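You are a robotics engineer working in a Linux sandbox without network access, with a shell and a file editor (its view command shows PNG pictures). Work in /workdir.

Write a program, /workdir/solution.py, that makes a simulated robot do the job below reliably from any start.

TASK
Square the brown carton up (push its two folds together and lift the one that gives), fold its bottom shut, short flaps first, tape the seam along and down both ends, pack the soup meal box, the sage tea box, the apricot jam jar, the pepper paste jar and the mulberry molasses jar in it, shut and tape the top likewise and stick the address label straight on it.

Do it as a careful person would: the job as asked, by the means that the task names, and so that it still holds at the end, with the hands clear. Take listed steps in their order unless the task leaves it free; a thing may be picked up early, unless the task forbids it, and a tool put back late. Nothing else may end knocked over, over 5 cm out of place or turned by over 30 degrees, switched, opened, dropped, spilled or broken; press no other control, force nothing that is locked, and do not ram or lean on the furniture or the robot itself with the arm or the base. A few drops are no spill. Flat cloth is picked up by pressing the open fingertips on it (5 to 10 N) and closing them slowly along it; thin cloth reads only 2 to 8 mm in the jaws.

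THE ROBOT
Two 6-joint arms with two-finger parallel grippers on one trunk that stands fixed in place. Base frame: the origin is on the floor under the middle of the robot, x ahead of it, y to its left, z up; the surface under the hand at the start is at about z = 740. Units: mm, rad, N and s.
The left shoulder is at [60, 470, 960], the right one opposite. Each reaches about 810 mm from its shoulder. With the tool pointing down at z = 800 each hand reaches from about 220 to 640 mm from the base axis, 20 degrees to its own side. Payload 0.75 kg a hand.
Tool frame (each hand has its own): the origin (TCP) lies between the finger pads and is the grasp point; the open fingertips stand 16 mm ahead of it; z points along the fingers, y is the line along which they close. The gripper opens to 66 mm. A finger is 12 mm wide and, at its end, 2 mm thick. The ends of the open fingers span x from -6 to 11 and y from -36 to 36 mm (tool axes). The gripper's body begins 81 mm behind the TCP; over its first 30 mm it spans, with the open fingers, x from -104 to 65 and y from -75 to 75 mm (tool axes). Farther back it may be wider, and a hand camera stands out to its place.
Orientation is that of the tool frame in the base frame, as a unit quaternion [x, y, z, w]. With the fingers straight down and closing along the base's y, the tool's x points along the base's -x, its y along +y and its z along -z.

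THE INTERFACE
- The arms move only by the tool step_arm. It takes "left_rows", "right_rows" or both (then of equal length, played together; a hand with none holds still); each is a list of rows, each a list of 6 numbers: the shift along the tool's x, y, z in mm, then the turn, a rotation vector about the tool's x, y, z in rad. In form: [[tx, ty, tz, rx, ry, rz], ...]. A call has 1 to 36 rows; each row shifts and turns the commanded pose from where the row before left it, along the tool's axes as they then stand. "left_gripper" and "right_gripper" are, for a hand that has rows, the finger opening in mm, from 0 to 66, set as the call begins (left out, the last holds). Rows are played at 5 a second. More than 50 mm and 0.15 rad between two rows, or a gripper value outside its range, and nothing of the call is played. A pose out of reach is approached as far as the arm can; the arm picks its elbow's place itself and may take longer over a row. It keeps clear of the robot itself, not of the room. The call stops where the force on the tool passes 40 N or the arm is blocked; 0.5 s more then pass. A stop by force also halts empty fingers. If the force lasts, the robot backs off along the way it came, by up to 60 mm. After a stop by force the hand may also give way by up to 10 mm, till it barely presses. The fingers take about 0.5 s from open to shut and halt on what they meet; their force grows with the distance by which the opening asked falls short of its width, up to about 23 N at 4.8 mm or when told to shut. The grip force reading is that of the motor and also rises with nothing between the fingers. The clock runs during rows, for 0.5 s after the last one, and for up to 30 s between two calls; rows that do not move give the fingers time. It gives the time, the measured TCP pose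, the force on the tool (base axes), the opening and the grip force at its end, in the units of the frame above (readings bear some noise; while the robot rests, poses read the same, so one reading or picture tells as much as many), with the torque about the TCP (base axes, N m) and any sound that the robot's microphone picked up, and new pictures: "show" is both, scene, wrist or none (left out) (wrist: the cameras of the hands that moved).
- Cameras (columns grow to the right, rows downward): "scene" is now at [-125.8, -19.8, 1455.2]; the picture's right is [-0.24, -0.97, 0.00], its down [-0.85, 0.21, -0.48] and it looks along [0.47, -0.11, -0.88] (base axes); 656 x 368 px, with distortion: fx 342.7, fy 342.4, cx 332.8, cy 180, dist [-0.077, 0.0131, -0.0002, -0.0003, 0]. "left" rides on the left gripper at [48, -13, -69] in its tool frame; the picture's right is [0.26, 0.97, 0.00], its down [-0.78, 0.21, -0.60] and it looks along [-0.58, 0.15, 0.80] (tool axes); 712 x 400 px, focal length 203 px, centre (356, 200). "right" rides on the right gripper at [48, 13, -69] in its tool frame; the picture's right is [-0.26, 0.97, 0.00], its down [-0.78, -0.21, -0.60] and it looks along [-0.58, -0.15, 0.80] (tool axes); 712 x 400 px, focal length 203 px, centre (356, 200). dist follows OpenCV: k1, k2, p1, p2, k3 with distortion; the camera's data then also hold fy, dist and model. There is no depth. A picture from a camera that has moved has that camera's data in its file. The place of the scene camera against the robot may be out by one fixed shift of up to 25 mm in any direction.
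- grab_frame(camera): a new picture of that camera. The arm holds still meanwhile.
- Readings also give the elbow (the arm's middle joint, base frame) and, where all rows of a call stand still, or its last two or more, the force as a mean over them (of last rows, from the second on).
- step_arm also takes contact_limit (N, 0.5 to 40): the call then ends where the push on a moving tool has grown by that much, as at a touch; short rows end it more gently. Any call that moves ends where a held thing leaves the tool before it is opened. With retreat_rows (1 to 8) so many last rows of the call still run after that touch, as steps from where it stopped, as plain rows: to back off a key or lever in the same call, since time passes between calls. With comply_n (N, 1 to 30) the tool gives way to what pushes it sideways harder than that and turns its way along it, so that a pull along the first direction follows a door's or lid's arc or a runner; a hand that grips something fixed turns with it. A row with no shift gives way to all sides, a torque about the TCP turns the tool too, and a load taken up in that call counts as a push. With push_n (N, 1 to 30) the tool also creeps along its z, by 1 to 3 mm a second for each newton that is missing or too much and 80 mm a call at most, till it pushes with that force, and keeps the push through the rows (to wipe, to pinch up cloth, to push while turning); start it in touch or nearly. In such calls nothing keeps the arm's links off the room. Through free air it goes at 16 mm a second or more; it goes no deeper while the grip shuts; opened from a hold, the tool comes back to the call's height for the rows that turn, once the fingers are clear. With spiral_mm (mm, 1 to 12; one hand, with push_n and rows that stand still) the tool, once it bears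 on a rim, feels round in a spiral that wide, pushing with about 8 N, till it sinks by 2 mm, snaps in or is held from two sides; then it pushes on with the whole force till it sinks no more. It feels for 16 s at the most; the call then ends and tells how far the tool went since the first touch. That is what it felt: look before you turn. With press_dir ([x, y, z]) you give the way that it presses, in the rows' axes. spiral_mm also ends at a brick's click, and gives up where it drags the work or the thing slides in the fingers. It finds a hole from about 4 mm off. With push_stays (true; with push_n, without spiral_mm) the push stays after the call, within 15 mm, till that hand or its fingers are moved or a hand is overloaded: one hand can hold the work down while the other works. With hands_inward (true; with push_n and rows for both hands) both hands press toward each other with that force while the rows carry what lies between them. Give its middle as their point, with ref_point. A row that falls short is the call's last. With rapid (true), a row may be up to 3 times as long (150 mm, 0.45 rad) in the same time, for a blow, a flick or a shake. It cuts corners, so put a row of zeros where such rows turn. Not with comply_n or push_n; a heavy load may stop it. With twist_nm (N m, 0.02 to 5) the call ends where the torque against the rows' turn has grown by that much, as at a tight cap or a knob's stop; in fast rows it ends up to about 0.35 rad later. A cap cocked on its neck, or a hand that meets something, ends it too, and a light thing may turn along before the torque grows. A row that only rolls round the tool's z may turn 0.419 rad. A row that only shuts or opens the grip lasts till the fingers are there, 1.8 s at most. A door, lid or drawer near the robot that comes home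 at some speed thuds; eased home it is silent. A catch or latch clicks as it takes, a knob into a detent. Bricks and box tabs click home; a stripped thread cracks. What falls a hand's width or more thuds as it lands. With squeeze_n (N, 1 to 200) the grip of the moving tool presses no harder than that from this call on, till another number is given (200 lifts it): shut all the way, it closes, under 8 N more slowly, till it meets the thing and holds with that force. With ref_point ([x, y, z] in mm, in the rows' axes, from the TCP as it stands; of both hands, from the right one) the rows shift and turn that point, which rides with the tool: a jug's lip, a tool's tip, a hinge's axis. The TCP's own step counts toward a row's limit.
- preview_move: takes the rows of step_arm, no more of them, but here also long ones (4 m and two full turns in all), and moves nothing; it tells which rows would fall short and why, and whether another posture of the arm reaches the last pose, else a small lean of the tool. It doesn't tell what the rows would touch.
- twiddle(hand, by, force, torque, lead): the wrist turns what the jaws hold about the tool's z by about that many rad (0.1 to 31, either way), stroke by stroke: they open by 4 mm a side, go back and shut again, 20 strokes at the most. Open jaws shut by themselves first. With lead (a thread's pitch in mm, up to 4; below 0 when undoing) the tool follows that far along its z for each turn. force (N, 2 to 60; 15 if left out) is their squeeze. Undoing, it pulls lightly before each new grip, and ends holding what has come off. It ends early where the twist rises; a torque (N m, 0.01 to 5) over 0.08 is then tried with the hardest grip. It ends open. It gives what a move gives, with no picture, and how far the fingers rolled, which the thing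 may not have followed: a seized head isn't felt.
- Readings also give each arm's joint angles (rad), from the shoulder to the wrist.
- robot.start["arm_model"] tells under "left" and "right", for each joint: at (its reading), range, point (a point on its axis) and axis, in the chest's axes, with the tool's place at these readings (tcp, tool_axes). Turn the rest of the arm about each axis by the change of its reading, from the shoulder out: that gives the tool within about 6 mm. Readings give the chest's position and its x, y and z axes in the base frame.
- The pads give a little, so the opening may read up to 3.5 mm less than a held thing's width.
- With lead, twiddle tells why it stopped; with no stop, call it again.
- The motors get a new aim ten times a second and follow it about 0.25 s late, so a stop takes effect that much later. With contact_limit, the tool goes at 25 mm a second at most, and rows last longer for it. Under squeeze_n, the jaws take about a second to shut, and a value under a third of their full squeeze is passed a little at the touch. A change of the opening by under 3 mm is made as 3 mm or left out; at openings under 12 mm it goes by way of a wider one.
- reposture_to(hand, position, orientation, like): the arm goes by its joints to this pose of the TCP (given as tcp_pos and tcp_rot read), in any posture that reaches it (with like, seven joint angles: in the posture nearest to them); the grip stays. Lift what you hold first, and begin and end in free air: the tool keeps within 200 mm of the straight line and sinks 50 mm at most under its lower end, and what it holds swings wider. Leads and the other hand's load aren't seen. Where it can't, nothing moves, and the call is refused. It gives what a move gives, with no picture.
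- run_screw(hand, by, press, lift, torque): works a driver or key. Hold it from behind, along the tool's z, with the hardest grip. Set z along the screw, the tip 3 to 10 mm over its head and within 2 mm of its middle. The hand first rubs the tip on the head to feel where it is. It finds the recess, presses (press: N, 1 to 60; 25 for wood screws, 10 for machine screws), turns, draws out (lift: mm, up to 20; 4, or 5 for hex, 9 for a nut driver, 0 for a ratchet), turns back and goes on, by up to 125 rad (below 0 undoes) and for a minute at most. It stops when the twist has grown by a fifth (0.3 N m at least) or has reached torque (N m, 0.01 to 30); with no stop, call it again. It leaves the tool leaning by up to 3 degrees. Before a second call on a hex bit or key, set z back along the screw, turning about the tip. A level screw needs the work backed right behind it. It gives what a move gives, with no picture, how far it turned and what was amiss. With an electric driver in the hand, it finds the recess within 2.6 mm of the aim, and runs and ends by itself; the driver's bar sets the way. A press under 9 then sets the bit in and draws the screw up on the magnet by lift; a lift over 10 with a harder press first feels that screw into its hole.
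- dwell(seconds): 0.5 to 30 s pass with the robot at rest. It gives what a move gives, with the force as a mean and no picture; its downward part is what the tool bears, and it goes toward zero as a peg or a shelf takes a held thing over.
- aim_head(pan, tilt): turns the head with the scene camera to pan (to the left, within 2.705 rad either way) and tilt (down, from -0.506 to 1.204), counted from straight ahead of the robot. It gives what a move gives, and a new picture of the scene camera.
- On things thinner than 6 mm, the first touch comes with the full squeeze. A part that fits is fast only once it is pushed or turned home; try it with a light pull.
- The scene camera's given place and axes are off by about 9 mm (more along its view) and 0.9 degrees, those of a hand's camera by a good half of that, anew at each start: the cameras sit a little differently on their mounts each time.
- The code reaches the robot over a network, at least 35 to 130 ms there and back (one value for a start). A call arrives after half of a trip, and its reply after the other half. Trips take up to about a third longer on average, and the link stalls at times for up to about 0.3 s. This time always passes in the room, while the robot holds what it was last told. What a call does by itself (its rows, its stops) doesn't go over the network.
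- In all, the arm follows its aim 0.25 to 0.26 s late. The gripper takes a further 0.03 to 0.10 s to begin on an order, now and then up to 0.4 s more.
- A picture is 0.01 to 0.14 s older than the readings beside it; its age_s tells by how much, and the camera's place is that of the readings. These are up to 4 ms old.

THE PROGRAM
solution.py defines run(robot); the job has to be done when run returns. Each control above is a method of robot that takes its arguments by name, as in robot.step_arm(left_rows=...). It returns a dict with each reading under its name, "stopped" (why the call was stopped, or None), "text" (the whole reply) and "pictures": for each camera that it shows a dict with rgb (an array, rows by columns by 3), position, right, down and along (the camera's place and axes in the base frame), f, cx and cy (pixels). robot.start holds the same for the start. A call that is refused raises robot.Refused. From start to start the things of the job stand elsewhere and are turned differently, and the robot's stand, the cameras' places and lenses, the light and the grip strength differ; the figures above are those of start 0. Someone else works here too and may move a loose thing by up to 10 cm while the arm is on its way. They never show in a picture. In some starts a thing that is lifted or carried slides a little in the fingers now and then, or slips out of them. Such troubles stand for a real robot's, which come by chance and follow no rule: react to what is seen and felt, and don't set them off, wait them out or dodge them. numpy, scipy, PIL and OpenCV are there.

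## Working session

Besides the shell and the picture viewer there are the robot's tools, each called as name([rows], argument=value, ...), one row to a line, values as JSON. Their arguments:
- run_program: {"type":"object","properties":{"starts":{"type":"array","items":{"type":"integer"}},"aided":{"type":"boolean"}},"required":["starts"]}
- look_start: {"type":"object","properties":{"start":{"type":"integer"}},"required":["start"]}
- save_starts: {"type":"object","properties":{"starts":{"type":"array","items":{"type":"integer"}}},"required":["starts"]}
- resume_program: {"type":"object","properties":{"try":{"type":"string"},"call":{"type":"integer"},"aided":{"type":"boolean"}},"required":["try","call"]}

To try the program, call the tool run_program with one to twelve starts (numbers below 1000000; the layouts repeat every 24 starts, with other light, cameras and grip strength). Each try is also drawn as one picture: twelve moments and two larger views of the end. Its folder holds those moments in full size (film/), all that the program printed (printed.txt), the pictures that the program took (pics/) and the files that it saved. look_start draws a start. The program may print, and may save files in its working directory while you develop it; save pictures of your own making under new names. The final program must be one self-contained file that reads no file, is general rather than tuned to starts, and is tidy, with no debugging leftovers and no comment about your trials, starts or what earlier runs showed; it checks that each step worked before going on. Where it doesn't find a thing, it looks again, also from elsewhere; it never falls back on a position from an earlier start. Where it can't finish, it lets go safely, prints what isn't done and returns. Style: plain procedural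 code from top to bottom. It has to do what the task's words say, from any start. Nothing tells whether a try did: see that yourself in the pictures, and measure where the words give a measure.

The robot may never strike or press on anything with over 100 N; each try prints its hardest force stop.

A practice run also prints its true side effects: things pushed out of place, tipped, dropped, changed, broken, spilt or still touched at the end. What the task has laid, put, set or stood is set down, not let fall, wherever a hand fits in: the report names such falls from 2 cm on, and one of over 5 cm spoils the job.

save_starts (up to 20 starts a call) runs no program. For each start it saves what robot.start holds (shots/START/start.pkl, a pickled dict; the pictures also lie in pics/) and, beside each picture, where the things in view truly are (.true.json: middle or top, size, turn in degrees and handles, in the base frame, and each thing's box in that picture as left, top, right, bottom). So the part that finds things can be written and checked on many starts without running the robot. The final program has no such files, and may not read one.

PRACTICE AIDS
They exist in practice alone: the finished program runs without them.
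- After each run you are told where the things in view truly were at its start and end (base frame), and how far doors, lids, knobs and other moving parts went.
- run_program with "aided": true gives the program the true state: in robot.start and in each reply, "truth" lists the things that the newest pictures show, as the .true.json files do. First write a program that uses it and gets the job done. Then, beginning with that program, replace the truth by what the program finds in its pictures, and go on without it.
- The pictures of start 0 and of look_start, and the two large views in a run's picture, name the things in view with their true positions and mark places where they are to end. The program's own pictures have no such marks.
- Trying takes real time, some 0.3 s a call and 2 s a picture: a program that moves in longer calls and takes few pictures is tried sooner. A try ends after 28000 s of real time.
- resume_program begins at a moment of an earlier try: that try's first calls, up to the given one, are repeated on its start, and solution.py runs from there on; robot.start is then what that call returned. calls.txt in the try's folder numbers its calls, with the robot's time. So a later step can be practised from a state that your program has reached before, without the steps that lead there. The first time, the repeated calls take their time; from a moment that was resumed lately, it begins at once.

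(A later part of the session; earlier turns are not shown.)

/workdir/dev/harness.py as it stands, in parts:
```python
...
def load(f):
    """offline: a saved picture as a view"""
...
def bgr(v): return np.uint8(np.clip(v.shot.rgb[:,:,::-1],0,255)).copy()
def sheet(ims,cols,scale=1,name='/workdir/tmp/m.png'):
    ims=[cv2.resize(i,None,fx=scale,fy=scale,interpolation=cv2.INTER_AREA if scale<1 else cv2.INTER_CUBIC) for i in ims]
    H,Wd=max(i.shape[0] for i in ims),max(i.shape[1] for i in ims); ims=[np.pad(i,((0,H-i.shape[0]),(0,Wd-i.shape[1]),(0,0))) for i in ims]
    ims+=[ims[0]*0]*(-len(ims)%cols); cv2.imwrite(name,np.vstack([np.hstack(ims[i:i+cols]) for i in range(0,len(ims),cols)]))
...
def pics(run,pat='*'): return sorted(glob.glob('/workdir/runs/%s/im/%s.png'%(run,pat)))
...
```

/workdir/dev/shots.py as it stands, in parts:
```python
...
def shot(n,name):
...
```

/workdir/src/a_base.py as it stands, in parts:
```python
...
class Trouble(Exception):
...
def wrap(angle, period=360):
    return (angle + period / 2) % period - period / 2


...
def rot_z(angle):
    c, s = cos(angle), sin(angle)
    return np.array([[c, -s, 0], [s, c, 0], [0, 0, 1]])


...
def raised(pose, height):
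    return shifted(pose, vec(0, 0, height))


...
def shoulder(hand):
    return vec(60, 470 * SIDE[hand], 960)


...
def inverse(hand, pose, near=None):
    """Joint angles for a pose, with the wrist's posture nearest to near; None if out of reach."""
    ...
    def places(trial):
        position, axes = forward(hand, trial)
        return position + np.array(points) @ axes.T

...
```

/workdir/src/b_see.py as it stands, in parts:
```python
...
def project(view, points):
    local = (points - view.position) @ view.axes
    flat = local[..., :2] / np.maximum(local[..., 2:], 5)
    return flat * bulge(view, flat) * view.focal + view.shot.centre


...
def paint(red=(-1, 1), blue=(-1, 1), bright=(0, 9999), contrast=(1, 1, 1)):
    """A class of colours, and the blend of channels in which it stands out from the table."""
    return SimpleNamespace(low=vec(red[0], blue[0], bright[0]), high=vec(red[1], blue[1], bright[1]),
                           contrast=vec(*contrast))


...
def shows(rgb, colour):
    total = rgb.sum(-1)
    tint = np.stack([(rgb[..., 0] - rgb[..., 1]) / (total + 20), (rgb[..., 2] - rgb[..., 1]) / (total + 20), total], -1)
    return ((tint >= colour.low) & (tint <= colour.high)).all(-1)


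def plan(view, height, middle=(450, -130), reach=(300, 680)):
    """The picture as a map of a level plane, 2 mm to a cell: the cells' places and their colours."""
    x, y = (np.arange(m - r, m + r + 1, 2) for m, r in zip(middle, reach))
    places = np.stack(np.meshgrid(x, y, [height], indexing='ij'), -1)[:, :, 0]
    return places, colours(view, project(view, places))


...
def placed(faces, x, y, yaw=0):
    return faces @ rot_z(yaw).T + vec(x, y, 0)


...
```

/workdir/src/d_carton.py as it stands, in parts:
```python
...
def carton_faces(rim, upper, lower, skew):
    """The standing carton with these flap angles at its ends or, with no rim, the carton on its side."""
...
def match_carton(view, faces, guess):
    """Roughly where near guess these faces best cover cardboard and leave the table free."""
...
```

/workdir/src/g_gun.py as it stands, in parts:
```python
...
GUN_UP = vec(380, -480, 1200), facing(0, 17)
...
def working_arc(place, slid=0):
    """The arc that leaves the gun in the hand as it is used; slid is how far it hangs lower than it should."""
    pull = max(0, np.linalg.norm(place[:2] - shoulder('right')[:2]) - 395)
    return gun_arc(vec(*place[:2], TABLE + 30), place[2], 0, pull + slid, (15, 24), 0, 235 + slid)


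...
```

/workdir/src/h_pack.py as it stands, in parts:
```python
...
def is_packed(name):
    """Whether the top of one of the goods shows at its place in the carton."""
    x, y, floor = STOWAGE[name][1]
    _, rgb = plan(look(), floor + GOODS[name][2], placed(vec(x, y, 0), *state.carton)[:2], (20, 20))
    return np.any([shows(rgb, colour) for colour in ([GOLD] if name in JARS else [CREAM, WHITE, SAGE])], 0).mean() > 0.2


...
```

View /workdir/tmp/m.png

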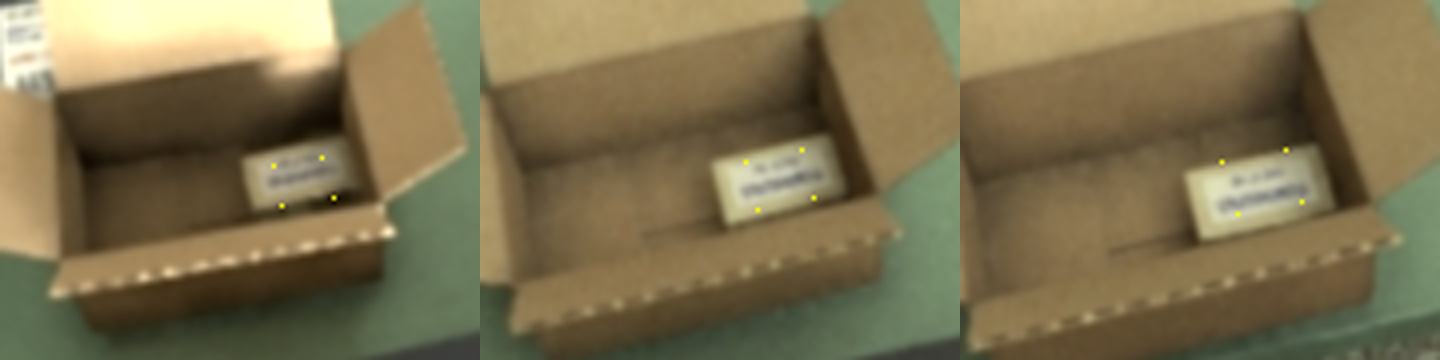

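```bash
cd /workdir && W=170 ./lg 169_start73 stand_top_up spread_flaps; sed -n 110,229p src/b_see.py; ls runs/169_start73/im | grep -v pkl | sed -n '/^32/,/^345/p' | tr '\n' ' '; grep -h "cerr \[" runs/16[49]*/log.txt | sed 's/.*cerr \[//; s/\].*//' | awk '{a=sqrt($1*$1+$2*$2); n++; if(a>6)print a, $0} END{print n}' | sort -n | tail -12
```

```text
== stand_top_up: call 319 => C[429, -28, 792] y-91 t90
 share 0.82
 carton [345. -30. 0.] skew -0 [0. -1. -4. -1.] cerr ?
#325 both l[344 65 906] F[1 -2 5] w0 r[344 -125 907] F[1 0 6] w0 lag [0 -2 3] [-1 2 3] => C[429, -28, 792] y-91 t90 fT-2 lB89 lT-4 rB89 rT-6
#327 both l[341 143 843] F[0 -1 4] w0 r[344 -202 843] F[2 1 6] w0 lag [-1 -3 2] [0 3 2] => C[427, -29, 792] y-91 t90 bB90 fT-2 lB89 lT-104 rB89 rT-104
#329 both l[345 86 977] F[0 0 -3] w0 r[346 -146 977] F[1 0 -4] w0 lag [0 1 0] [0 0 0]
#334 both l[291 -22 907] F[1 -2 3] w0 r[397 -36 906] F[0 1 2] w0 lag [0 0 0] [-2 1 0] => C[428, -29, 792] y-91 t90 bB90 fB90 fT-2 lT-52 rT-52
#336 both l[217 -23 860] F[3 -5 8] w0 r[469 -32 855] F[-1 0 8] w0 lag [7 -6 12] [-6 10 10] => C[421, -20, 792] y-87 t90 bB90 bT-94 fB90 fT-100
#338 both l[271 -23 982] F[0 1 -3] w0 r[418 -38 980] F[1 1 -4] w0 lag [-1 -1 1] [0 -1 -1]
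 share 0.58
 carton [364. -29. 2.] skew 2 [-67. -88. -79. -75.] cerr [19.9 -3.7 -0.8]
== spread_flaps: call 341


def shows(rgb, colour):
    total = rgb.sum(-1)
    tint = np.stack([(rgb[..., 0] - rgb[..., 1]) / (total + 20), (rgb[..., 2] - rgb[..., 1]) / (total + 20), total], -1)
    return ((tint >= colour.low) & (tint <= colour.high)).all(-1)


def plan(view, height, middle=(450, -130), reach=(300, 680)):
    """The picture as a map of a level plane, 2 mm to a cell: the cells' places and their colours."""
    x, y = (np.arange(m - r, m + r + 1, 2) for m, r in zip(middle, reach))
    places = np.stack(np.meshgrid(x, y, [height], indexing='ij'), -1)[:, :, 0]
    return places, colours(view, project(view, places))


def best_place(places, worth, size, yaws):
    """Where an oblong covers the most worth and has the least around it: (x, y, yaw) and the score."""
    radius = int(np.hypot(*size) / 4) + 6
    cells = 2.0 * np.stack(np.mgrid[-radius:radius + 1, -radius:radius + 1], -1)
    best = None, -np.inf
    for yaw in yaws:
        outside = (np.abs(cells @ rot_z(yaw)[:2, :2]) - vec(*size) / 2).max(-1)
        core, rim = outside < 0, (outside > 2) & (outside < 10)
        kernel = np.float32(core / core.sum() - 0.5 * rim / rim.sum())
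        score = cv2.filter2D(np.float32(worth), -1, kernel, borderType=cv2.BORDER_CONSTANT)
        cell = np.unravel_index(score.argmax(), score.shape)
        if score[cell] > best[1]:
            best = vec(*places[cell][:2], yaw), score[cell]
    return best


def oblong(x, y, z):
    """A level face from the spans of x and y."""
    return np.array([(x[0], y[0], z), (x[1], y[0], z), (x[1], y[1], z), (x[0], y[1], z)], float)


def prism(base, height):
    """The faces of an upright solid over a convex ring of points."""
    up, ring = vec(0, 0, height), np.vstack([base, base[:1]])
    sides = [(a, b, b + up, a + up) for a, b in itertools.pairwise(ring)]
    return np.array(sides + [ring[[0, k, k + 1, k + 2]] + up for k in range(1, len(base) - 1, 2)])


def circle(radius, z):
    return np.array([(radius * cos(a), radius * sin(a), z) for a in range(0, 360, 20)])


def placed(faces, x, y, yaw=0):
    return faces @ rot_z(yaw).T + vec(x, y, 0)


def silhouette(view, faces, scale=1):
    cover = np.zeros(scale * np.array(view.shot.rgb.shape[:2]), np.uint8)
    for face in project(view, faces):
        cv2.fillConvexPoly(cover, np.int32(np.clip(scale * face, -20000, 20000)), 1)
    return cover


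def outline(view, faces):
    """Points on the outline that these faces have in a picture, as blends of their corners."""
    corners, cover = faces.reshape(-1, 3), silhouette(view, faces, 4)
    blends, ways = [], []
    for a in range(len(corners)):
        b = a + 1 if a % 4 < 3 else a - 3
        count = max(1, int(np.linalg.norm(corners[b] - corners[a]) / 8))
        for part in (np.arange(count) + 0.5) / count:
            blends.append(np.bincount([a, b], [1 - part, part], len(corners)))
            ways.append(corners[b] - corners[a])
    blends = np.array(blends)
    points = blends @ corners
    pixels = project(view, points)
    normals = unit(project(view, points + 0.01 * np.array(ways)) - pixels + 1e-9)[:, ::-1] * vec(1, -1)
    sides = np.float32(4 * (pixels[:, None] + 0.6 * np.stack([normals, -normals], 1)))
    covered = np.int8(cv2.remap(cover, sides, None, cv2.INTER_NEAREST))
    outward = covered[:, 1] - covered[:, 0]
    keep = (outward != 0) & ((points - view.position) @ view.axes[:, 2] > 30)
    return blends[keep], pixels[keep], (normals * outward[:, None])[keep]


def find_edges(view, faces, colour, reach):
    """Look across an outline for where the thing's colour ends; what the robot hides is left out."""
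    blends, pixels, outward = outline(view, faces)
    if not len(pixels):
        return SimpleNamespace(blends=blends, pixels=pixels, outward=outward, in_sight=0)
    steps = np.arange(-reach - 3, reach + 4)
    grid = pixels[:, None] + outward[:, None] * steps[:, None]
    rgb = np.mean([colours(view, grid + k * outward[:, None, ::-1] * vec(1, -1)) for k in (-1, 0, 1)], 0)
    level, inside, hidden = rgb @ colour.contrast, shows(rgb, colour), shows(rgb, BLACK) & (colour is not PAPER)
    drop = level[:, 2:-4] - level[:, 4:-2]
    within, beyond = inside[:, :-6] | inside[:, 1:-5], ~(inside | hidden)[:, 6:]
    score = drop * within * beyond * (1 - 0.3 * np.abs(steps[3:-3]) / reach)
    rows, best = np.arange(len(pixels)), np.clip(score.argmax(1), 1, 2 * reach - 1)
    before, peak, after = (drop[rows, best + k] for k in (-1, 0, 1))
    offset = best - reach + np.clip(0.5 * (before - after) / np.minimum(before - 2 * peak + after, -1e-3), -1, 1)
    found = score[rows, best] > 4
    return SimpleNamespace(blends=blends[found], pixels=(pixels + outward * (offset[:, None] + EDGE_LOSS))[found],
                           outward=outward[found], in_sight=(found | ~hidden.any(1)).sum())


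def fit(model, guess, spread, reaches):
    """Adjust a model's figures till its outlines lie on the pictures' edges.

    model(figures) gives a list of (view, faces, colour); spread tells how far each figure may be from
    its guess. The result is the figures and the share of the outlines in sight that lies on an edge.
    """
    figures, spread = vec(*guess), vec(*spread)
    for reach in reaches:
        edges = [find_edges(*part, reach) for part in model(figures)]

        def misses(trial):
            return np.concatenate([((project(view, edge.blends @ faces.reshape(-1, 3)) - edge.pixels) * edge.outward).sum(1)
                                   for (view, faces, _), edge in zip(model(trial), edges)])

        for _ in range(2):
            miss = misses(figures)
            slopes = np.array([misses(figures + 1e-3 * step) - miss for step in np.diag(spread)]) * 1e3
            weighted = slopes / (1 + (4 * miss / reach) ** 2) / max(1, 0.2 * reach) ** 2
            figures = figures - spread * np.linalg.solve(weighted @ slopes.T + np.eye(len(spread)),
                                                         weighted @ miss + (figures - guess) / spread)
    return figures, (np.abs(misses(figures)) < 0.6 * reach).sum() / max(12, sum(edge.in_sight for edge in edges))
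320s.png 326s.png 328s.png 335s.png 337s.png 341s.png 345l.png 6.26817 -5.2 -3.5  0.7
6.29365  6.  -1.9  0.8
6.29682 -5.3 -3.4  0.7
6.44748 -5.9 -2.6  0.3
6.5 -6.  -2.5  1. 
7.87718 -6.6  4.3  1. 
8.2365 -7.2  4.   1.1
8.27647 -7.3  3.9  1.1
8.37257 -7.3  4.1  1. 
8.45991 -7.4  4.1  1.1
20.241 19.9 -3.7 -0.8
126
```

```bash
cd /workdir && cat > tmp/lc.py <<'E'
import sys; sys.path.insert(0,'/workdir/dev')
from harness import *
import main
f=pics('169_start73','341s')[0]; v=load(f); state.carton=vec(345,-30,0)
g=match_carton(v,carton_faces(TOP_RIM,SPREAD,SHUT,0),state.carton); print(g)
im=bgr(v); S=5
ims=[]
for guess in (g,vec(344,-25,3)):
    fig,share=fit(lambda f: [(v, placed(carton_faces(TOP_RIM, f[4:], SHUT, f[3]), *f[:3]), CARD)],(*guess, 0, *SPREAD), (15, 15, 8, 3, *[10] * 4), (16, 9, 5, 3))
    print(fig,share)
    big=cv2.resize(im,None,fx=S,fy=S,interpolation=cv2.INTER_CUBIC)
    for face in project(v,placed(carton_faces(TOP_RIM, fig[4:], SHUT, fig[3]), *fig[:3])): cv2.polylines(big,[np.int32(face*S)],True,(0,255,255))
    u=project(v,vec(345,-25,820)).astype(int)
    ims.append(big[(u[1]-70)*S:(u[1]+60)*S,(u[0]-85)*S:(u[0]+85)*S])
m_=np.zeros_like(im); m_[shows(v.shot.rgb,CARD)]=(40,100,160); m_[shows(v.shot.rgb,GREEN)]=(40,160,40); m_[shows(v.shot.rgb,TAPE)]=(0,140,255)
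ims[1]=cv2.resize(m_,None,fx=S,fy=S,interpolation=cv2.INTER_NEAREST)[(u[1]-70)*S:(u[1]+60)*S,(u[0]-85)*S:(u[0]+85)*S]
sheet(ims,2,0.8)
E
python3 tmp/lc.py
```

```text
[342.1 -26.6   0. ]
[364.8 -26.2   3.4   1.  -68.9 -55.4 -80.5 -89.2] 0.645
[364.6 -28.3   2.8   0.9 -67.6 -90.  -80.2 -79. ] 0.6009852216748769
```

View /workdir/tmp/m.png

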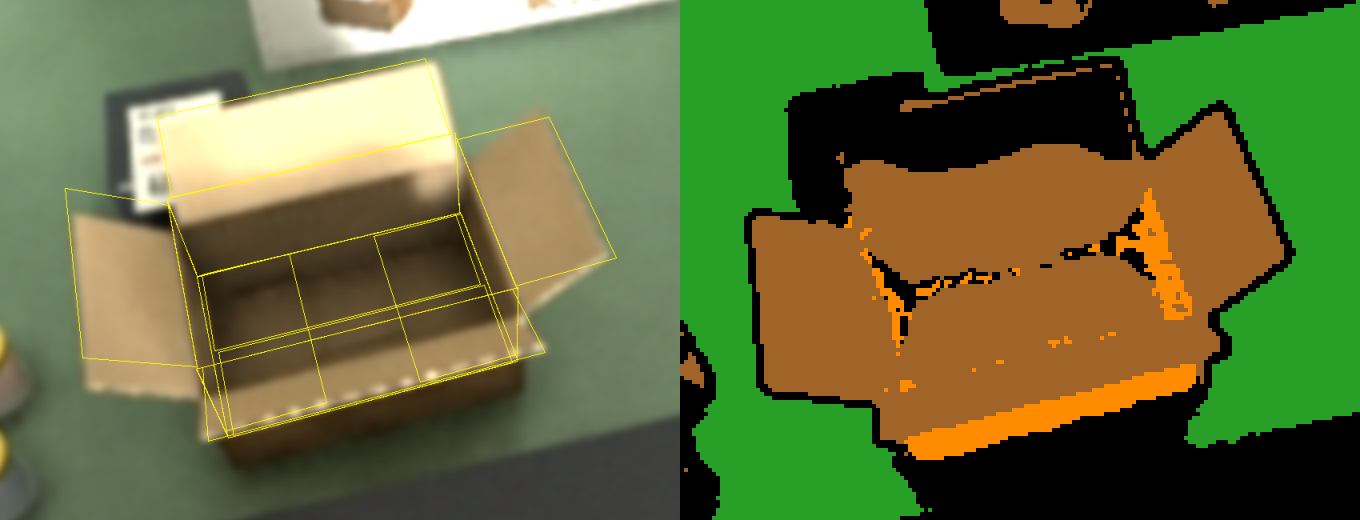

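```bash
cd /workdir && cat > tmp/cset.py <<'E'
import sys; sys.path.insert(0,'/workdir/dev')
from harness import *
import main
def cases():
    out=[]
    for lg in sorted(glob.glob('/workdir/runs/*/log.txt')):
        if int(lg.split('/')[3][:3])<125: continue
        d=os.path.dirname(lg); n=None
        for l in open(lg):
            mm=re.match(r'#(\d+) \S*look ',l)
            if mm: n=int(mm.group(1))
            mm=re.match(r' +carton \[(.*?)\] skew (\S+) \[(.*?)\] cerr (.*)',l)
            if not mm: continue
            f=d+'/im/%03ds.png'%n
            if not os.path.exists(f): continue
            c=vec(*map(float,mm.group(1).split())); ang=vec(*map(float,mm.group(3).split()))
            tr=pickle.load(open(f[:-4]+'.pkl','rb'))['truth'] or []
            t=[x for x in tr if x['name']=='brown carton']
            if not t or t[0]['tilt']<80: continue
            t=t[0]; yaw=wrap(t['yaw']+90,180); cc=vec(*t['centre'][:2],0)
            true=vec(*(cc+np.sign(c[0]-cc[0])*rot_z(yaw)@vec(77,0,0))[:2],yaw)
            rim=BOTTOM_RIM if t['centre'][2]>830 else TOP_RIM
            opts=[(OPEN,10 if rim==TOP_RIM else 6),(SPREAD,10),(FOLDED,3),(SHUT,3),(vec(90,90,52,90),3),(vec(-14,-52,-20,-52),6)]
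            k=min(range(6),key=lambda k:np.abs(opts[k][0]-ang).sum())
            out.append((f,rim,k,*opts[k],true,c))
    return out
if __name__=='__main__':
    cs=cases(); pickle.dump(cs,open('/workdir/tmp/cset.pkl','wb')); print(len(cs),np.bincount([c[2] for c in cs]),len({c[0].split('/')[3].split('_')[1] for c in cs}))
    e=np.array([np.r_[np.linalg.norm((c[6]-c[5])[:2]),abs(c[6][2]-c[5][2])] for c in cs]); print(np.percentile(e,[50,90,99,100],axis=0))
E
python3 tmp/cset.py; grep -h "share 0" runs/1[4-6]*/log.txt | awk '{print $2}' | sort -n | awk '{a[NR]=$1} END{print NR, a[1],a[2],a[3],a[5],a[10],a[20],a[int(NR/10)],a[int(NR/2)]}'
```

```text
1110 [145 300 298 214 115  38] 44
[[ 3.8  0. ]
 [ 7.   1. ]
 [75.   2. ]
 [76.1  3. ]]
1086 [146, [164, [175, [244, [762, 0.67 0.81 0.93
```

```bash
cd /workdir && cat > tmp/ceval.py <<'E'
import sys; sys.path.insert(0,'/workdir/dev')
from harness import *
import main
from multiprocessing import Pool
cv2.setNumThreads(1)
cs=pickle.load(open('/workdir/tmp/cset.pkl','rb'))
seen={}; sel=[]
for c in cs[::-1]:
    key=(c[0].split('/')[3].split('_')[1],c[1],c[2])
    if np.linalg.norm((c[6]-c[5])[:2])>50: continue
    seen[key]=seen.get(key,0)+1
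    if seen[key]<=(2 if c[2]==1 else 1): sel.append(c)
WIDE=paint((0.0, 0.16), (-0.22, -0.06), (80, 900), (1, -0.83, 0))
def one(c):
    f,rim,k,upper,loose,true,_=c; v=load(f); lower=SHUT if rim==TOP_RIM else OPEN
    g=match_carton(v,carton_faces(rim,upper,lower,0),true+vec(8,-8,2)); out=[np.r_[g-true,0,0,0,0,0]]
    for col in (CARD,WIDE):
        for reaches in ((16,9,5,3),(7,5,3),(4,3,3)):
            fig,share=fit(lambda f: [(v, placed(carton_faces(rim, f[4:], lower, f[3]), *f[:3]), col)],(*g, 0, *upper), (15, 15, 8, 3, *[loose] * 4), reaches)
            out.append(np.r_[fig[:3]-true,share,fig[4:]])
    return np.array(out)
if __name__=='__main__':
    t=time.time()
    with Pool(2) as p: R=np.array(p.map(one,sel,4))
    pickle.dump((sel,R),open('/workdir/tmp/ceval.pkl','wb')); print(len(sel),time.time()-t)
E
timeout 570 python3 tmp/ceval.py; cat > tmp/crep.py <<'E'
import pickle,numpy as np
np.set_printoptions(precision=2,suppress=True,linewidth=200)
sel,R=pickle.load(open('/workdir/tmp/ceval.pkl','rb'))
def rep(n,X):
    e=np.linalg.norm(X[:,:2],axis=1); print(n,'err',np.percentile(e,[50,90,97,99,100]),'yaw',np.percentile(abs(X[:,2]),[90,100]),'share',np.percentile(X[:,3],[0,1,5,50]))
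for k,n in enumerate(['match','card16','card7','card4','wide16','wide7','wide4']): rep(n,R[:,k])
for n,ks in (('card best',[1,2,3]),('card 16/4',[1,3]),('wide best',[4,5,6]),('wide 16/4',[4,6]),('wide 16/7',[4,5])):
    X=R[:,ks]; rep(n,X[np.arange(len(X)),X[:,:,3].argmax(1)])
for i in np.argsort(-np.linalg.norm(R[:,1,:2],axis=1))[:8]: print(sel[i][0][14:],sel[i][2],R[i,:,:4].round(2).tolist())
E
python3 tmp/crep.py | cut -c1-260
```

```text
422 98.81861996650696
match err [  3.92   7.16   9.15  44.97 116.75] yaw [2. 8.] share [0. 0. 0. 0.]
card16 err [ 3.86  6.66  8.33 44.57 75.59] yaw [1.07 1.99] share [0.4  0.61 0.77 0.92]
card7 err [  3.85   6.64   8.07  42.52 105.91] yaw [1.08 1.96] share [0.34 0.5  0.77 0.92]
card4 err [  3.81   6.72   8.03  42.53 124.2 ] yaw [1.2  1.99] share [0.32 0.54 0.78 0.91]
wide16 err [ 3.84  6.71  8.24 42.45 75.91] yaw [1.09 1.96] share [0.42 0.69 0.78 0.92]
wide7 err [  3.83   6.71   8.22  42.46 107.5 ] yaw [1.06 1.96] share [0.38 0.53 0.78 0.92]
wide4 err [  3.83   6.8    8.23  42.41 124.53] yaw [1.2 2. ] share [0.34 0.48 0.78 0.92]
card best err [ 3.79  6.66  8.12 42.53 75.59] yaw [1.15 1.96] share [0.41 0.67 0.78 0.92]
card 16/4 err [ 3.79  6.7   8.11 42.53 75.59] yaw [1.16 1.98] share [0.41 0.67 0.78 0.92]
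wide best err [ 3.79  6.8   8.22 42.42 75.91] yaw [1.18 1.96] share [0.42 0.69 0.79 0.93]
wide 16/4 err [ 3.81  6.8   8.23 42.42 75.91] yaw [1.18 1.96] share [0.42 0.69 0.79 0.93]
wide 16/7 err [ 3.84  6.71  8.22 42.45 75.91] yaw [1.08 1.96] share [0.42 0.69 0.79 0.93]
149_start269/im/326s.png 0 [[-112.32, 31.85, -8.0, 0.0], [-74.44, 13.15, 1.07, 0.6], [-102.62, 26.2, 0.72, 0.39], [-120.3, 17.08, 0.91, 0.39], [-74.75, 13.24, 1.1, 0.6], [-104.15, 26.66, 0.67, 0.38], [-123.25, 17.77, 0.75, 0.37]]
149_start289/im/289s.png 0 [[-111.67, 30.68, -8.0, 0.0], [-73.83, 12.49, 0.39, 0.54], [-100.63, 24.53, -0.01, 0.38], [-123.13, 16.32, 0.16, 0.32], [-73.56, 12.42, 0.41, 0.56], [-96.88, 23.23, 0.02, 0.4], [-122.67, 16.42, 0.17, 0.34]]
145_start27/im/305s.png 0 [[-109.28, 27.69, -8.0, 0.0], [-71.22, 11.47, 0.49, 0.68], [-93.16, 18.69, -0.03, 0.46], [-115.87, 15.25, -0.45, 0.51], [-71.57, 11.88, 0.18, 0.68], [-94.74, 20.42, 0.08, 0.49], [-119.43, 15.66, -0.69, 0.42]]
142_start11/im/278s.png 0 [[-54.27, 17.16, -8.0, 0.0], [-53.46, 5.58, -0.93, 0.57], [-52.84, 6.84, -0.28, 0.34], [-52.75, 12.11, 0.11, 0.35], [-53.91, 5.42, -1.41, 0.58], [-53.14, 6.27, -0.91, 0.42], [-52.79, 11.96, -0.05, 0.39]]
164_start59/im/351s.png 0 [[-52.97, 3.99, 2.0, 0.0], [-50.98, -0.23, -0.26, 0.4], [-50.86, -1.08, 0.16, 0.4], [-50.88, -0.92, 0.11, 0.41], [-50.78, -1.17, -0.03, 0.42], [-50.78, -1.65, 0.24, 0.41], [-50.73, -1.59, 0.26, 0.42]]
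169_start73/im/341s.png 1 [[-2.19, -3.41, 2.0, 0.0], [20.06, -3.96, -0.68, 0.58], [-5.79, -1.47, 0.71, 0.65], [-5.53, -2.1, 0.7, 0.67], [-7.09, -1.8, 0.59, 0.96], [-7.05, -1.83, 0.62, 0.97], [-7.15, -1.85, 0.58, 0.96]]
130_start3/im/302s.png 0 [[-7.45, 7.34, 2.0, 0.0], [-8.72, 6.88, 0.85, 0.92], [-8.72, 6.9, 0.84, 0.92], [-8.72, 6.85, 0.86, 0.92], [-8.73, 6.78, 0.9, 0.92], [-8.72, 6.82, 0.84, 0.92], [-8.71, 6.79, 0.85, 0.92]]
133_start2/im/166s.png 0 [[2.0, -6.35, -8.0, 0.0], [-6.45, -7.85, 0.92, 0.81], [-6.55, -7.63, 0.79, 0.82], [-6.61, -7.55, 0.76, 0.81], [-6.51, -7.82, 0.93, 0.8], [-6.54, -7.68, 0.86, 0.8], [-6.59, -7.54, 0.79, 0.8]]
```

```bash
cd /workdir && cat > tmp/pk.py <<'E'
import sys; sys.path.insert(0,'/workdir/dev')
from harness import *
import main
PALE=paint((-0.06,0.035),(-0.125,0.05),(200,9999))
rows={}
for lg in sorted(glob.glob('/workdir/runs/*/log.txt')):
    if int(lg.split('/')[3][:3])<135: continue
    d=os.path.dirname(lg); c=None; k=0; prev=None
    txt=open(lg).read()
    if '== spread_flaps' not in txt: continue
    for l in txt.split('\n'):
        mm=re.match(r' +carton \[(.*?)\]',l)
        if mm: c=vec(*map(float,mm.group(1).split()))
        if l.startswith('== pack'): k+=1
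        mm=re.match(r'#(\d+) is_packed.look',l)
        if mm and k<5:
            v=load(d+'/im/%03ds.png'%int(mm.group(1))); state.carton=c
            for j,name in enumerate(GOODS):
                if j not in (k,k+1): continue
                x,y,floor=STOWAGE[name][1]
                _,rgb=plan(v,floor+GOODS[name][2],placed(vec(x,y,0),*c)[:2],(20,20))
                old=np.any([shows(rgb, colour) for colour in ([GOLD] if name in JARS else [CREAM, WHITE, SAGE])], 0).mean()
                new=np.any([shows(rgb, colour) for colour in ([GOLD] if name in JARS else [PALE, SAGE])], 0).mean()
                rows.setdefault((name,j==k),[]).append((round(old,2),round(new,2),d[14:]))
for key,r in rows.items():
    a=np.array([x[:2] for x in r]); print(key,len(r),np.sort(a[:,0])[[0,1,2,len(a)//2,-3,-2,-1]].tolist(),np.sort(a[:,1])[[0,1,2,len(a)//2,-3,-2,-1]].tolist(),min(r,key=lambda x:x[1])[2])
E
python3 tmp/pk.py; sed -n 112,238p src/g_gun.py
```

```text
('soup meal box', True) 36 [0.08, 0.56, 0.62, 0.76, 0.82, 0.84, 0.86] [0.82, 0.98, 1.0, 1.0, 1.0, 1.0, 1.0] 169_start73
('sage tea box', False) 36 [0.19, 0.3, 0.36, 0.48, 0.58, 0.61, 0.61] [0.57, 0.59, 0.59, 0.65, 0.72, 0.76, 0.85] 145_start29
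('sage tea box', True) 35 [0.81, 0.82, 0.83, 0.92, 0.96, 0.98, 0.98] [0.87, 0.91, 0.91, 1.0, 1.0, 1.0, 1.0] 141_start7
('apricot jam jar', False) 35 [0.0, 0.0, 0.0, 0.0, 0.0, 0.0, 0.0] [0.0, 0.0, 0.0, 0.0, 0.0, 0.0, 0.0] 141_start6
('apricot jam jar', True) 35 [0.81, 0.82, 0.88, 0.94, 0.98, 0.98, 0.99] [0.81, 0.82, 0.88, 0.94, 0.98, 0.98, 0.99] 141_start7
('pepper paste jar', False) 35 [0.0, 0.0, 0.0, 0.0, 0.0, 0.0, 0.0] [0.0, 0.0, 0.0, 0.0, 0.0, 0.0, 0.0] 141_start6
('pepper paste jar', True) 35 [0.23, 0.24, 0.27, 0.86, 0.94, 0.96, 0.97] [0.23, 0.24, 0.27, 0.86, 0.94, 0.96, 0.97] 169_start76
('mulberry molasses jar', False) 35 [0.0, 0.0, 0.0, 0.0, 0.0, 0.0, 0.0] [0.0, 0.0, 0.0, 0.0, 0.0, 0.0, 0.0] 141_start6
('mulberry molasses jar', True) 35 [0.62, 0.67, 0.67, 0.77, 0.85, 0.88, 0.91] [0.62, 0.67, 0.67, 0.77, 0.85, 0.88, 0.91] 146_start32
    def model(figures):
        middle, axes = gun_seat(*figures[:4])
        parts = [(view, position + (middle + faces @ axes.T) @ tool.T, colour) for faces, colour in GUN_PARTS]
        return parts if carton is None else parts + [(view, carton + vec(*figures[4:], 0), CARD)]

    def merit(result):
        return result[1] * shows(view.shot.rgb[silhouette(view, model(result[0])[0][1]) > 0], TAPE).sum()

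    view, (position, tool) = look('right'), pose_now('right')
    figures, share = max((fit(model, (*state.gun + vec(0, 0, more), 0, 0, 0), (2.5, 5, 4, 2, 7, 7), (14, 7, 4, 3))
                          for more in (0, -6, 6, 18)), key=merit)
    note('      gun', figures.round(1), '%.2f' % share)
    if opening('right') < 12:
        raise Dropped('the tape gun has slipped out of the fingers')
    if share < 0.2:
        raise Trouble('the tape gun is not in the hand as it should be')
    state.gun, state.seam_ahead = figures[:3], figures[4]
    middle, axes = gun_seat(*state.gun)
    state.load['right'] = GUN_WEIGHT, middle + axes @ vec(115, 10, 0)


def views_round_carton():
    views = [look()]
    for hand, stands in (('right', ((250, -330, -400), (400, -300, -200), (340, -660, -480), (560, -520, -430))),
                         ('left', ((290, 110, 0), (500, 150, -50)))):
        for x, y, target in stands:
            travel(hand, looking(hand, vec(x, y, 1140), vec(x / 2 + 260, target, TABLE), vec(450 - x, 0, 0)))
            views.append(look(hand))
        park(hand)
    return views


def locate_fallen_gun(views):
    """The middle of the gun's handle, its yaw and its tilt, and whether the roll's red hub is up."""
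    def posed(points, x, y, z, yaw, tilt):
        return placed(points @ rot_y(tilt).T, x, y, yaw) + vec(0, 0, z)

    def backing(votes, points):
        return ndimage.map_coordinates(votes, ((points + middles[:, None] - cells[0, 0, 0]) / 7).T, order=0, cval=-5).mean(0)

    def scores(yaw, tilt, side):
        return (backing(red, posed(np.linspace((-58, 0, 0), (58, 0, 0), 9), 0, 0, 0, yaw, tilt))
                + 0.5 * backing(roll, posed(circle(30, 0) + vec(126, 24.5 * side, 0), 0, 0, 0, yaw, tilt))
                - abs(tilt) / 100 - (middles[:, 2] - TABLE) / 300)

    # Each view votes on each cell of the room: for the handle, for the roll, or for empty space.
    cells = np.stack(np.mgrid[130:760:7, -850:380:7, TABLE + 5:TABLE + 290:7], -1)
    red, roll = np.zeros((2, *cells.shape[:3]))
    for view in views:
        rgb = colours(view, project(view, cells.reshape(-1, cells.shape[2], 3))).reshape(cells.shape)
        red += shows(rgb, RED) - 1.5 * (shows(rgb, GREEN) | shows(rgb, PAPER))
        roll += (shows(rgb, RED) | shows(rgb, TAPE)) - 1.0 * shows(rgb, GREEN)
    middles = cells[red > 1.9]
    if len(middles) < 20:
        raise Trouble('the tape gun is nowhere to be seen')
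    yaw, tilt, side = max(itertools.product(range(0, 360, 10), range(-50, 51, 10), (1, -1)), key=lambda a: scores(*a).max())
    pose, share = fit(lambda f: [(view, posed(HANDLE, *f), RED) for view in views],
                      (*middles[scores(yaw, tilt, side).argmax()], yaw, tilt), (10, 10, 10, 8, 8), (6, 4, 3))
    hub = posed(circle(14, 25)[None] + vec(126, 25, 0), *pose)
    hub = np.sort([shows(colours(view, project(view, hub)), RED).mean() for view in views])[-3:].mean()
    note('      fallen', len(middles), yaw, tilt, side, pose.round(), 'share %.2f hub %.2f' % (share, hub))
    return pose[:3], wrap(pose[3]), pose[4], hub > 0.6


def lifting_arcs(middle, yaw, tilt):
    """The arcs within reach that raise the fallen gun, best first, each with the hand's roll."""
    inward, arcs = unit((shoulder('right') - middle) * (1, 1, 0)), []
    for ahead, lean, cant, pull, drift, roll in itertools.product(
            (0, 30), (0, 35, -35), range(-30, 31, 15), range(0, 301, 100), (0, 90, 180), (0, 180)):
        arc = gun_arc(middle + rot_z(yaw) @ rot_y(tilt) @ vec(ahead, 0, 0), yaw, tilt, pull, (lean, 0), roll)
        arc = [(position + drift * inward * part ** 3, axes @ rot_x(cant * (1 - part)))
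               for (position, axes), part in zip(arc, np.linspace(0, 1, len(arc)))]
        if reachable('right', [backed(arc[0], 100)] + arc + [raised(arc[-1], 40)]):
            room = min(15, *(clearance(hull(pose, 50)) for pose in [backed(arc[0], 60)] + arc[::2]))
            arcs.append((2 * ahead + abs(lean) + 8 * abs(cant) + pull / 3 + drift - 30 * room, arc, roll))
    return [(arc, roll) for _, arc, roll in sorted(arcs, key=lambda entry: entry[0])]


def righting_ways(middle, yaw, tilt, face_up):
    """Arcs up, ways through the air and arcs down that lay the fallen gun face up on the right."""
    spot, aloft = vec(400, min(-520, state.carton[1] - 280), TABLE + 45), vec(200, -400, 1190)
    for (up, roll), turn in itertools.product(lifting_arcs(middle, yaw, tilt), (0, -35, 35)):
        down = gun_arc(spot - rot_z(turn) @ vec(100, 0, 0), turn, 0, 0, (15, 35), roll + 180 * (not face_up))
        ends = [inverse('right', raised(arc[-1], 40)) for arc in (up, down)]
        direct = [forward('right', joints) for joints in np.linspace(*ends, 19)]
        for detour in (0, 0.25, 0.5, 0.75):
            way = [shifted(pose, detour * sin(10 * k) ** 0.7 * (aloft - pose[0])) for k, pose in enumerate(direct)]
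            if reachable('right', up[-1:] + way + down[::-1]):
                yield up, way, down


def hanging_room(way):
    """How much room, up to what it needs, the hanging gun has at each pose of a way."""
    return [min(5, clearance(position + np.vstack([circle(80, -125), circle(45, -240)]))) for position, _ in way]


def lies_ready(middle, yaw, tilt, face_up):
    """Whether the gun lies so that it can be taken as usual."""
    return (face_up and abs(tilt) < 10 and abs(yaw) < 45 and middle[1] < state.carton[1] - 200
            and reachable('right', working_arc(vec(*middle[:2], yaw))))


def retrieve_gun(rim):
    """Pick the fallen gun up, however it lies, and lay it down where it can be taken as usual."""
    state.things.pop('tape gun', None)
    for _ in range(7):
        for hand in SIDE:
            state.load[hand] = NO_LOAD
            go(hand, pose_now(hand), wait=3, grip=66, squeeze_n=200)
            if clearance(hull(pose_now(hand))) < 150:
                go(hand, backed(raised(pose_now(hand), 20), 50), step=15)
            park(hand)
        locate_carton(rim, FOLDED)
        lying = locate_fallen_gun(views_round_carton())
        if lies_ready(*lying):
            return note_place('tape gun', (*lying[0][:2], lying[1]))
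        ways = list(itertools.islice(righting_ways(*lying), 40))
        if not ways:
            break
        up, way, down = max(ways, key=lambda ways: sum(hanging_room(ways[1])))
        travel('right', backed(up[0], 100))
        set_grip('right', 50)
        with contextlib.suppress(Trouble):
            if raise_gun(up):
                move_gun(way, step=22, turn=0.06)
                lower_gun(down)
    raise Trouble('the fallen tape gun cannot be picked up')
```

```bash
cd /workdir && sed -n 72p src/g_gun.py && python3 - <<'E'
import sys; sys.path.insert(0,'/workdir/dev')
from harness import *
s=pickle.load(open('runs/169_start74/st/0242.pkl','rb')); vars(state).update(s['state'])
np.set_printoptions(precision=2)
print(state.gun_home,state.places['tape gun'],state.errors['right'][:6])
for slid in (0,0.8,5,10,20):
    arc=working_arc(state.gun_home,slid); p=raised(arc[-1],35)
    print(slid,p[0],np.linalg.norm(p[0]-HAND*p[1][:,2]-shoulder('right')),inverse('right',p))
for x in (414,464,514):
  for y in (-606,-556,-506,-456):
    h=vec(x-89,y-24,10); arc=working_arc(h); p=raised(arc[-1],35)
    print(x,y,[round(np.linalg.norm(q[0]-HAND*q[1][:,2]-shoulder('right'))) for q in (arc[0],arc[10],arc[-1],p,GUN_UP)],end=' | ')
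E
./lg 169_start74 fold_shut | head -12; grep -n gun_home src/*.py
```

```text
    move_gun(raised(arc[-1], 35), step=25, turn=0.06)
[ 426.43 -543.54   10.27] [ 421.31 -540.92    9.91] [ 0.01  0.    0.   -0.04  0.02  0.  ]
0 [ 685.68 -496.55 1041.11] 607.4472786347641 None
0.8 [ 684.97 -496.68 1041.9 ] 607.1571276938192 None
5 [ 681.19 -497.37 1046.09] 605.663206294151 None
10 [ 676.7  -498.18 1051.07] 603.9494407828915 [-0.08  0.82  0.36  0.1   1.55 -0.24]
20 [ 667.72 -499.81 1061.03] 600.7352124073094 [-0.08  0.75  0.46  0.11  1.52 -0.25]
414 -606 [278, 375, 516, 532, 504] | 414 -556 [251, 357, 506, 523, 504] | 414 -506 [232, 345, 501, 518, 504] | 414 -456 [223, 341, 500, 517, 504] | 464 -606 [320, 414, 560, 575, 504] | 464 -556 [296, 398, 550, 566, 504] | 464 -506 [280, 388, 545, 561, 504] | 464 -456 [273, 384, 545, 561, 504] | 514 -606 [363, 453, 601, 615, 504] | 514 -556 [343, 442, 596, 610, 504] | 514 -506 [329, 432, 591, 606, 504] | 514 -456 [322, 429, 591, 605, 504] | == fold_shut: call 195 => C[325, -189, 866] y-89 t90 bB52 fB52 rB87
 share 0.92
 carton [400. -192. 1.] skew -1 [54. 88. 53. 88.] cerr ?
#199 look => C[325, -189, 866] y-89 t90 bB52 bT1 fB52 rB87
#201 raise_gun r[418 -541 811] F[-1 0 3] w66 lag [-1 0 0]
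#202 raise_gun r[428 -539 772] F[-3 0 3] w66 lag [-1 0 0]
#203 raise_gun r[430 -540 772] F[-2 -1 2] w22 lag [1 0 0]
#204 move_gun r[661 -499 1004] F[-14 0 -8] w22
#205 move_gun r[681 -495 1003] F[-15 1 -9] w22 lag [0 0 -3]
#207 move_gun r[379 -481 1200] F[5 -1 1] w22 lag [-1 -1 0]
#208 look => C[325, -189, 866] y-89 t90 bB52 fB52 rB87
 gun [1.1 1.5 18.5 -0. 0. 0. ] 0.60 => C[325, -189, 866] y-89 t90 bB52 fB52 rB87
src/c_survey.py:161:    state.gun_home = state.places['tape gun']
src/g_gun.py:100:    lower_gun(working_arc(state.gun_home, max(0, state.gun[1] - 8)))
src/g_gun.py:101:    note_place('tape gun', state.gun_home)
```

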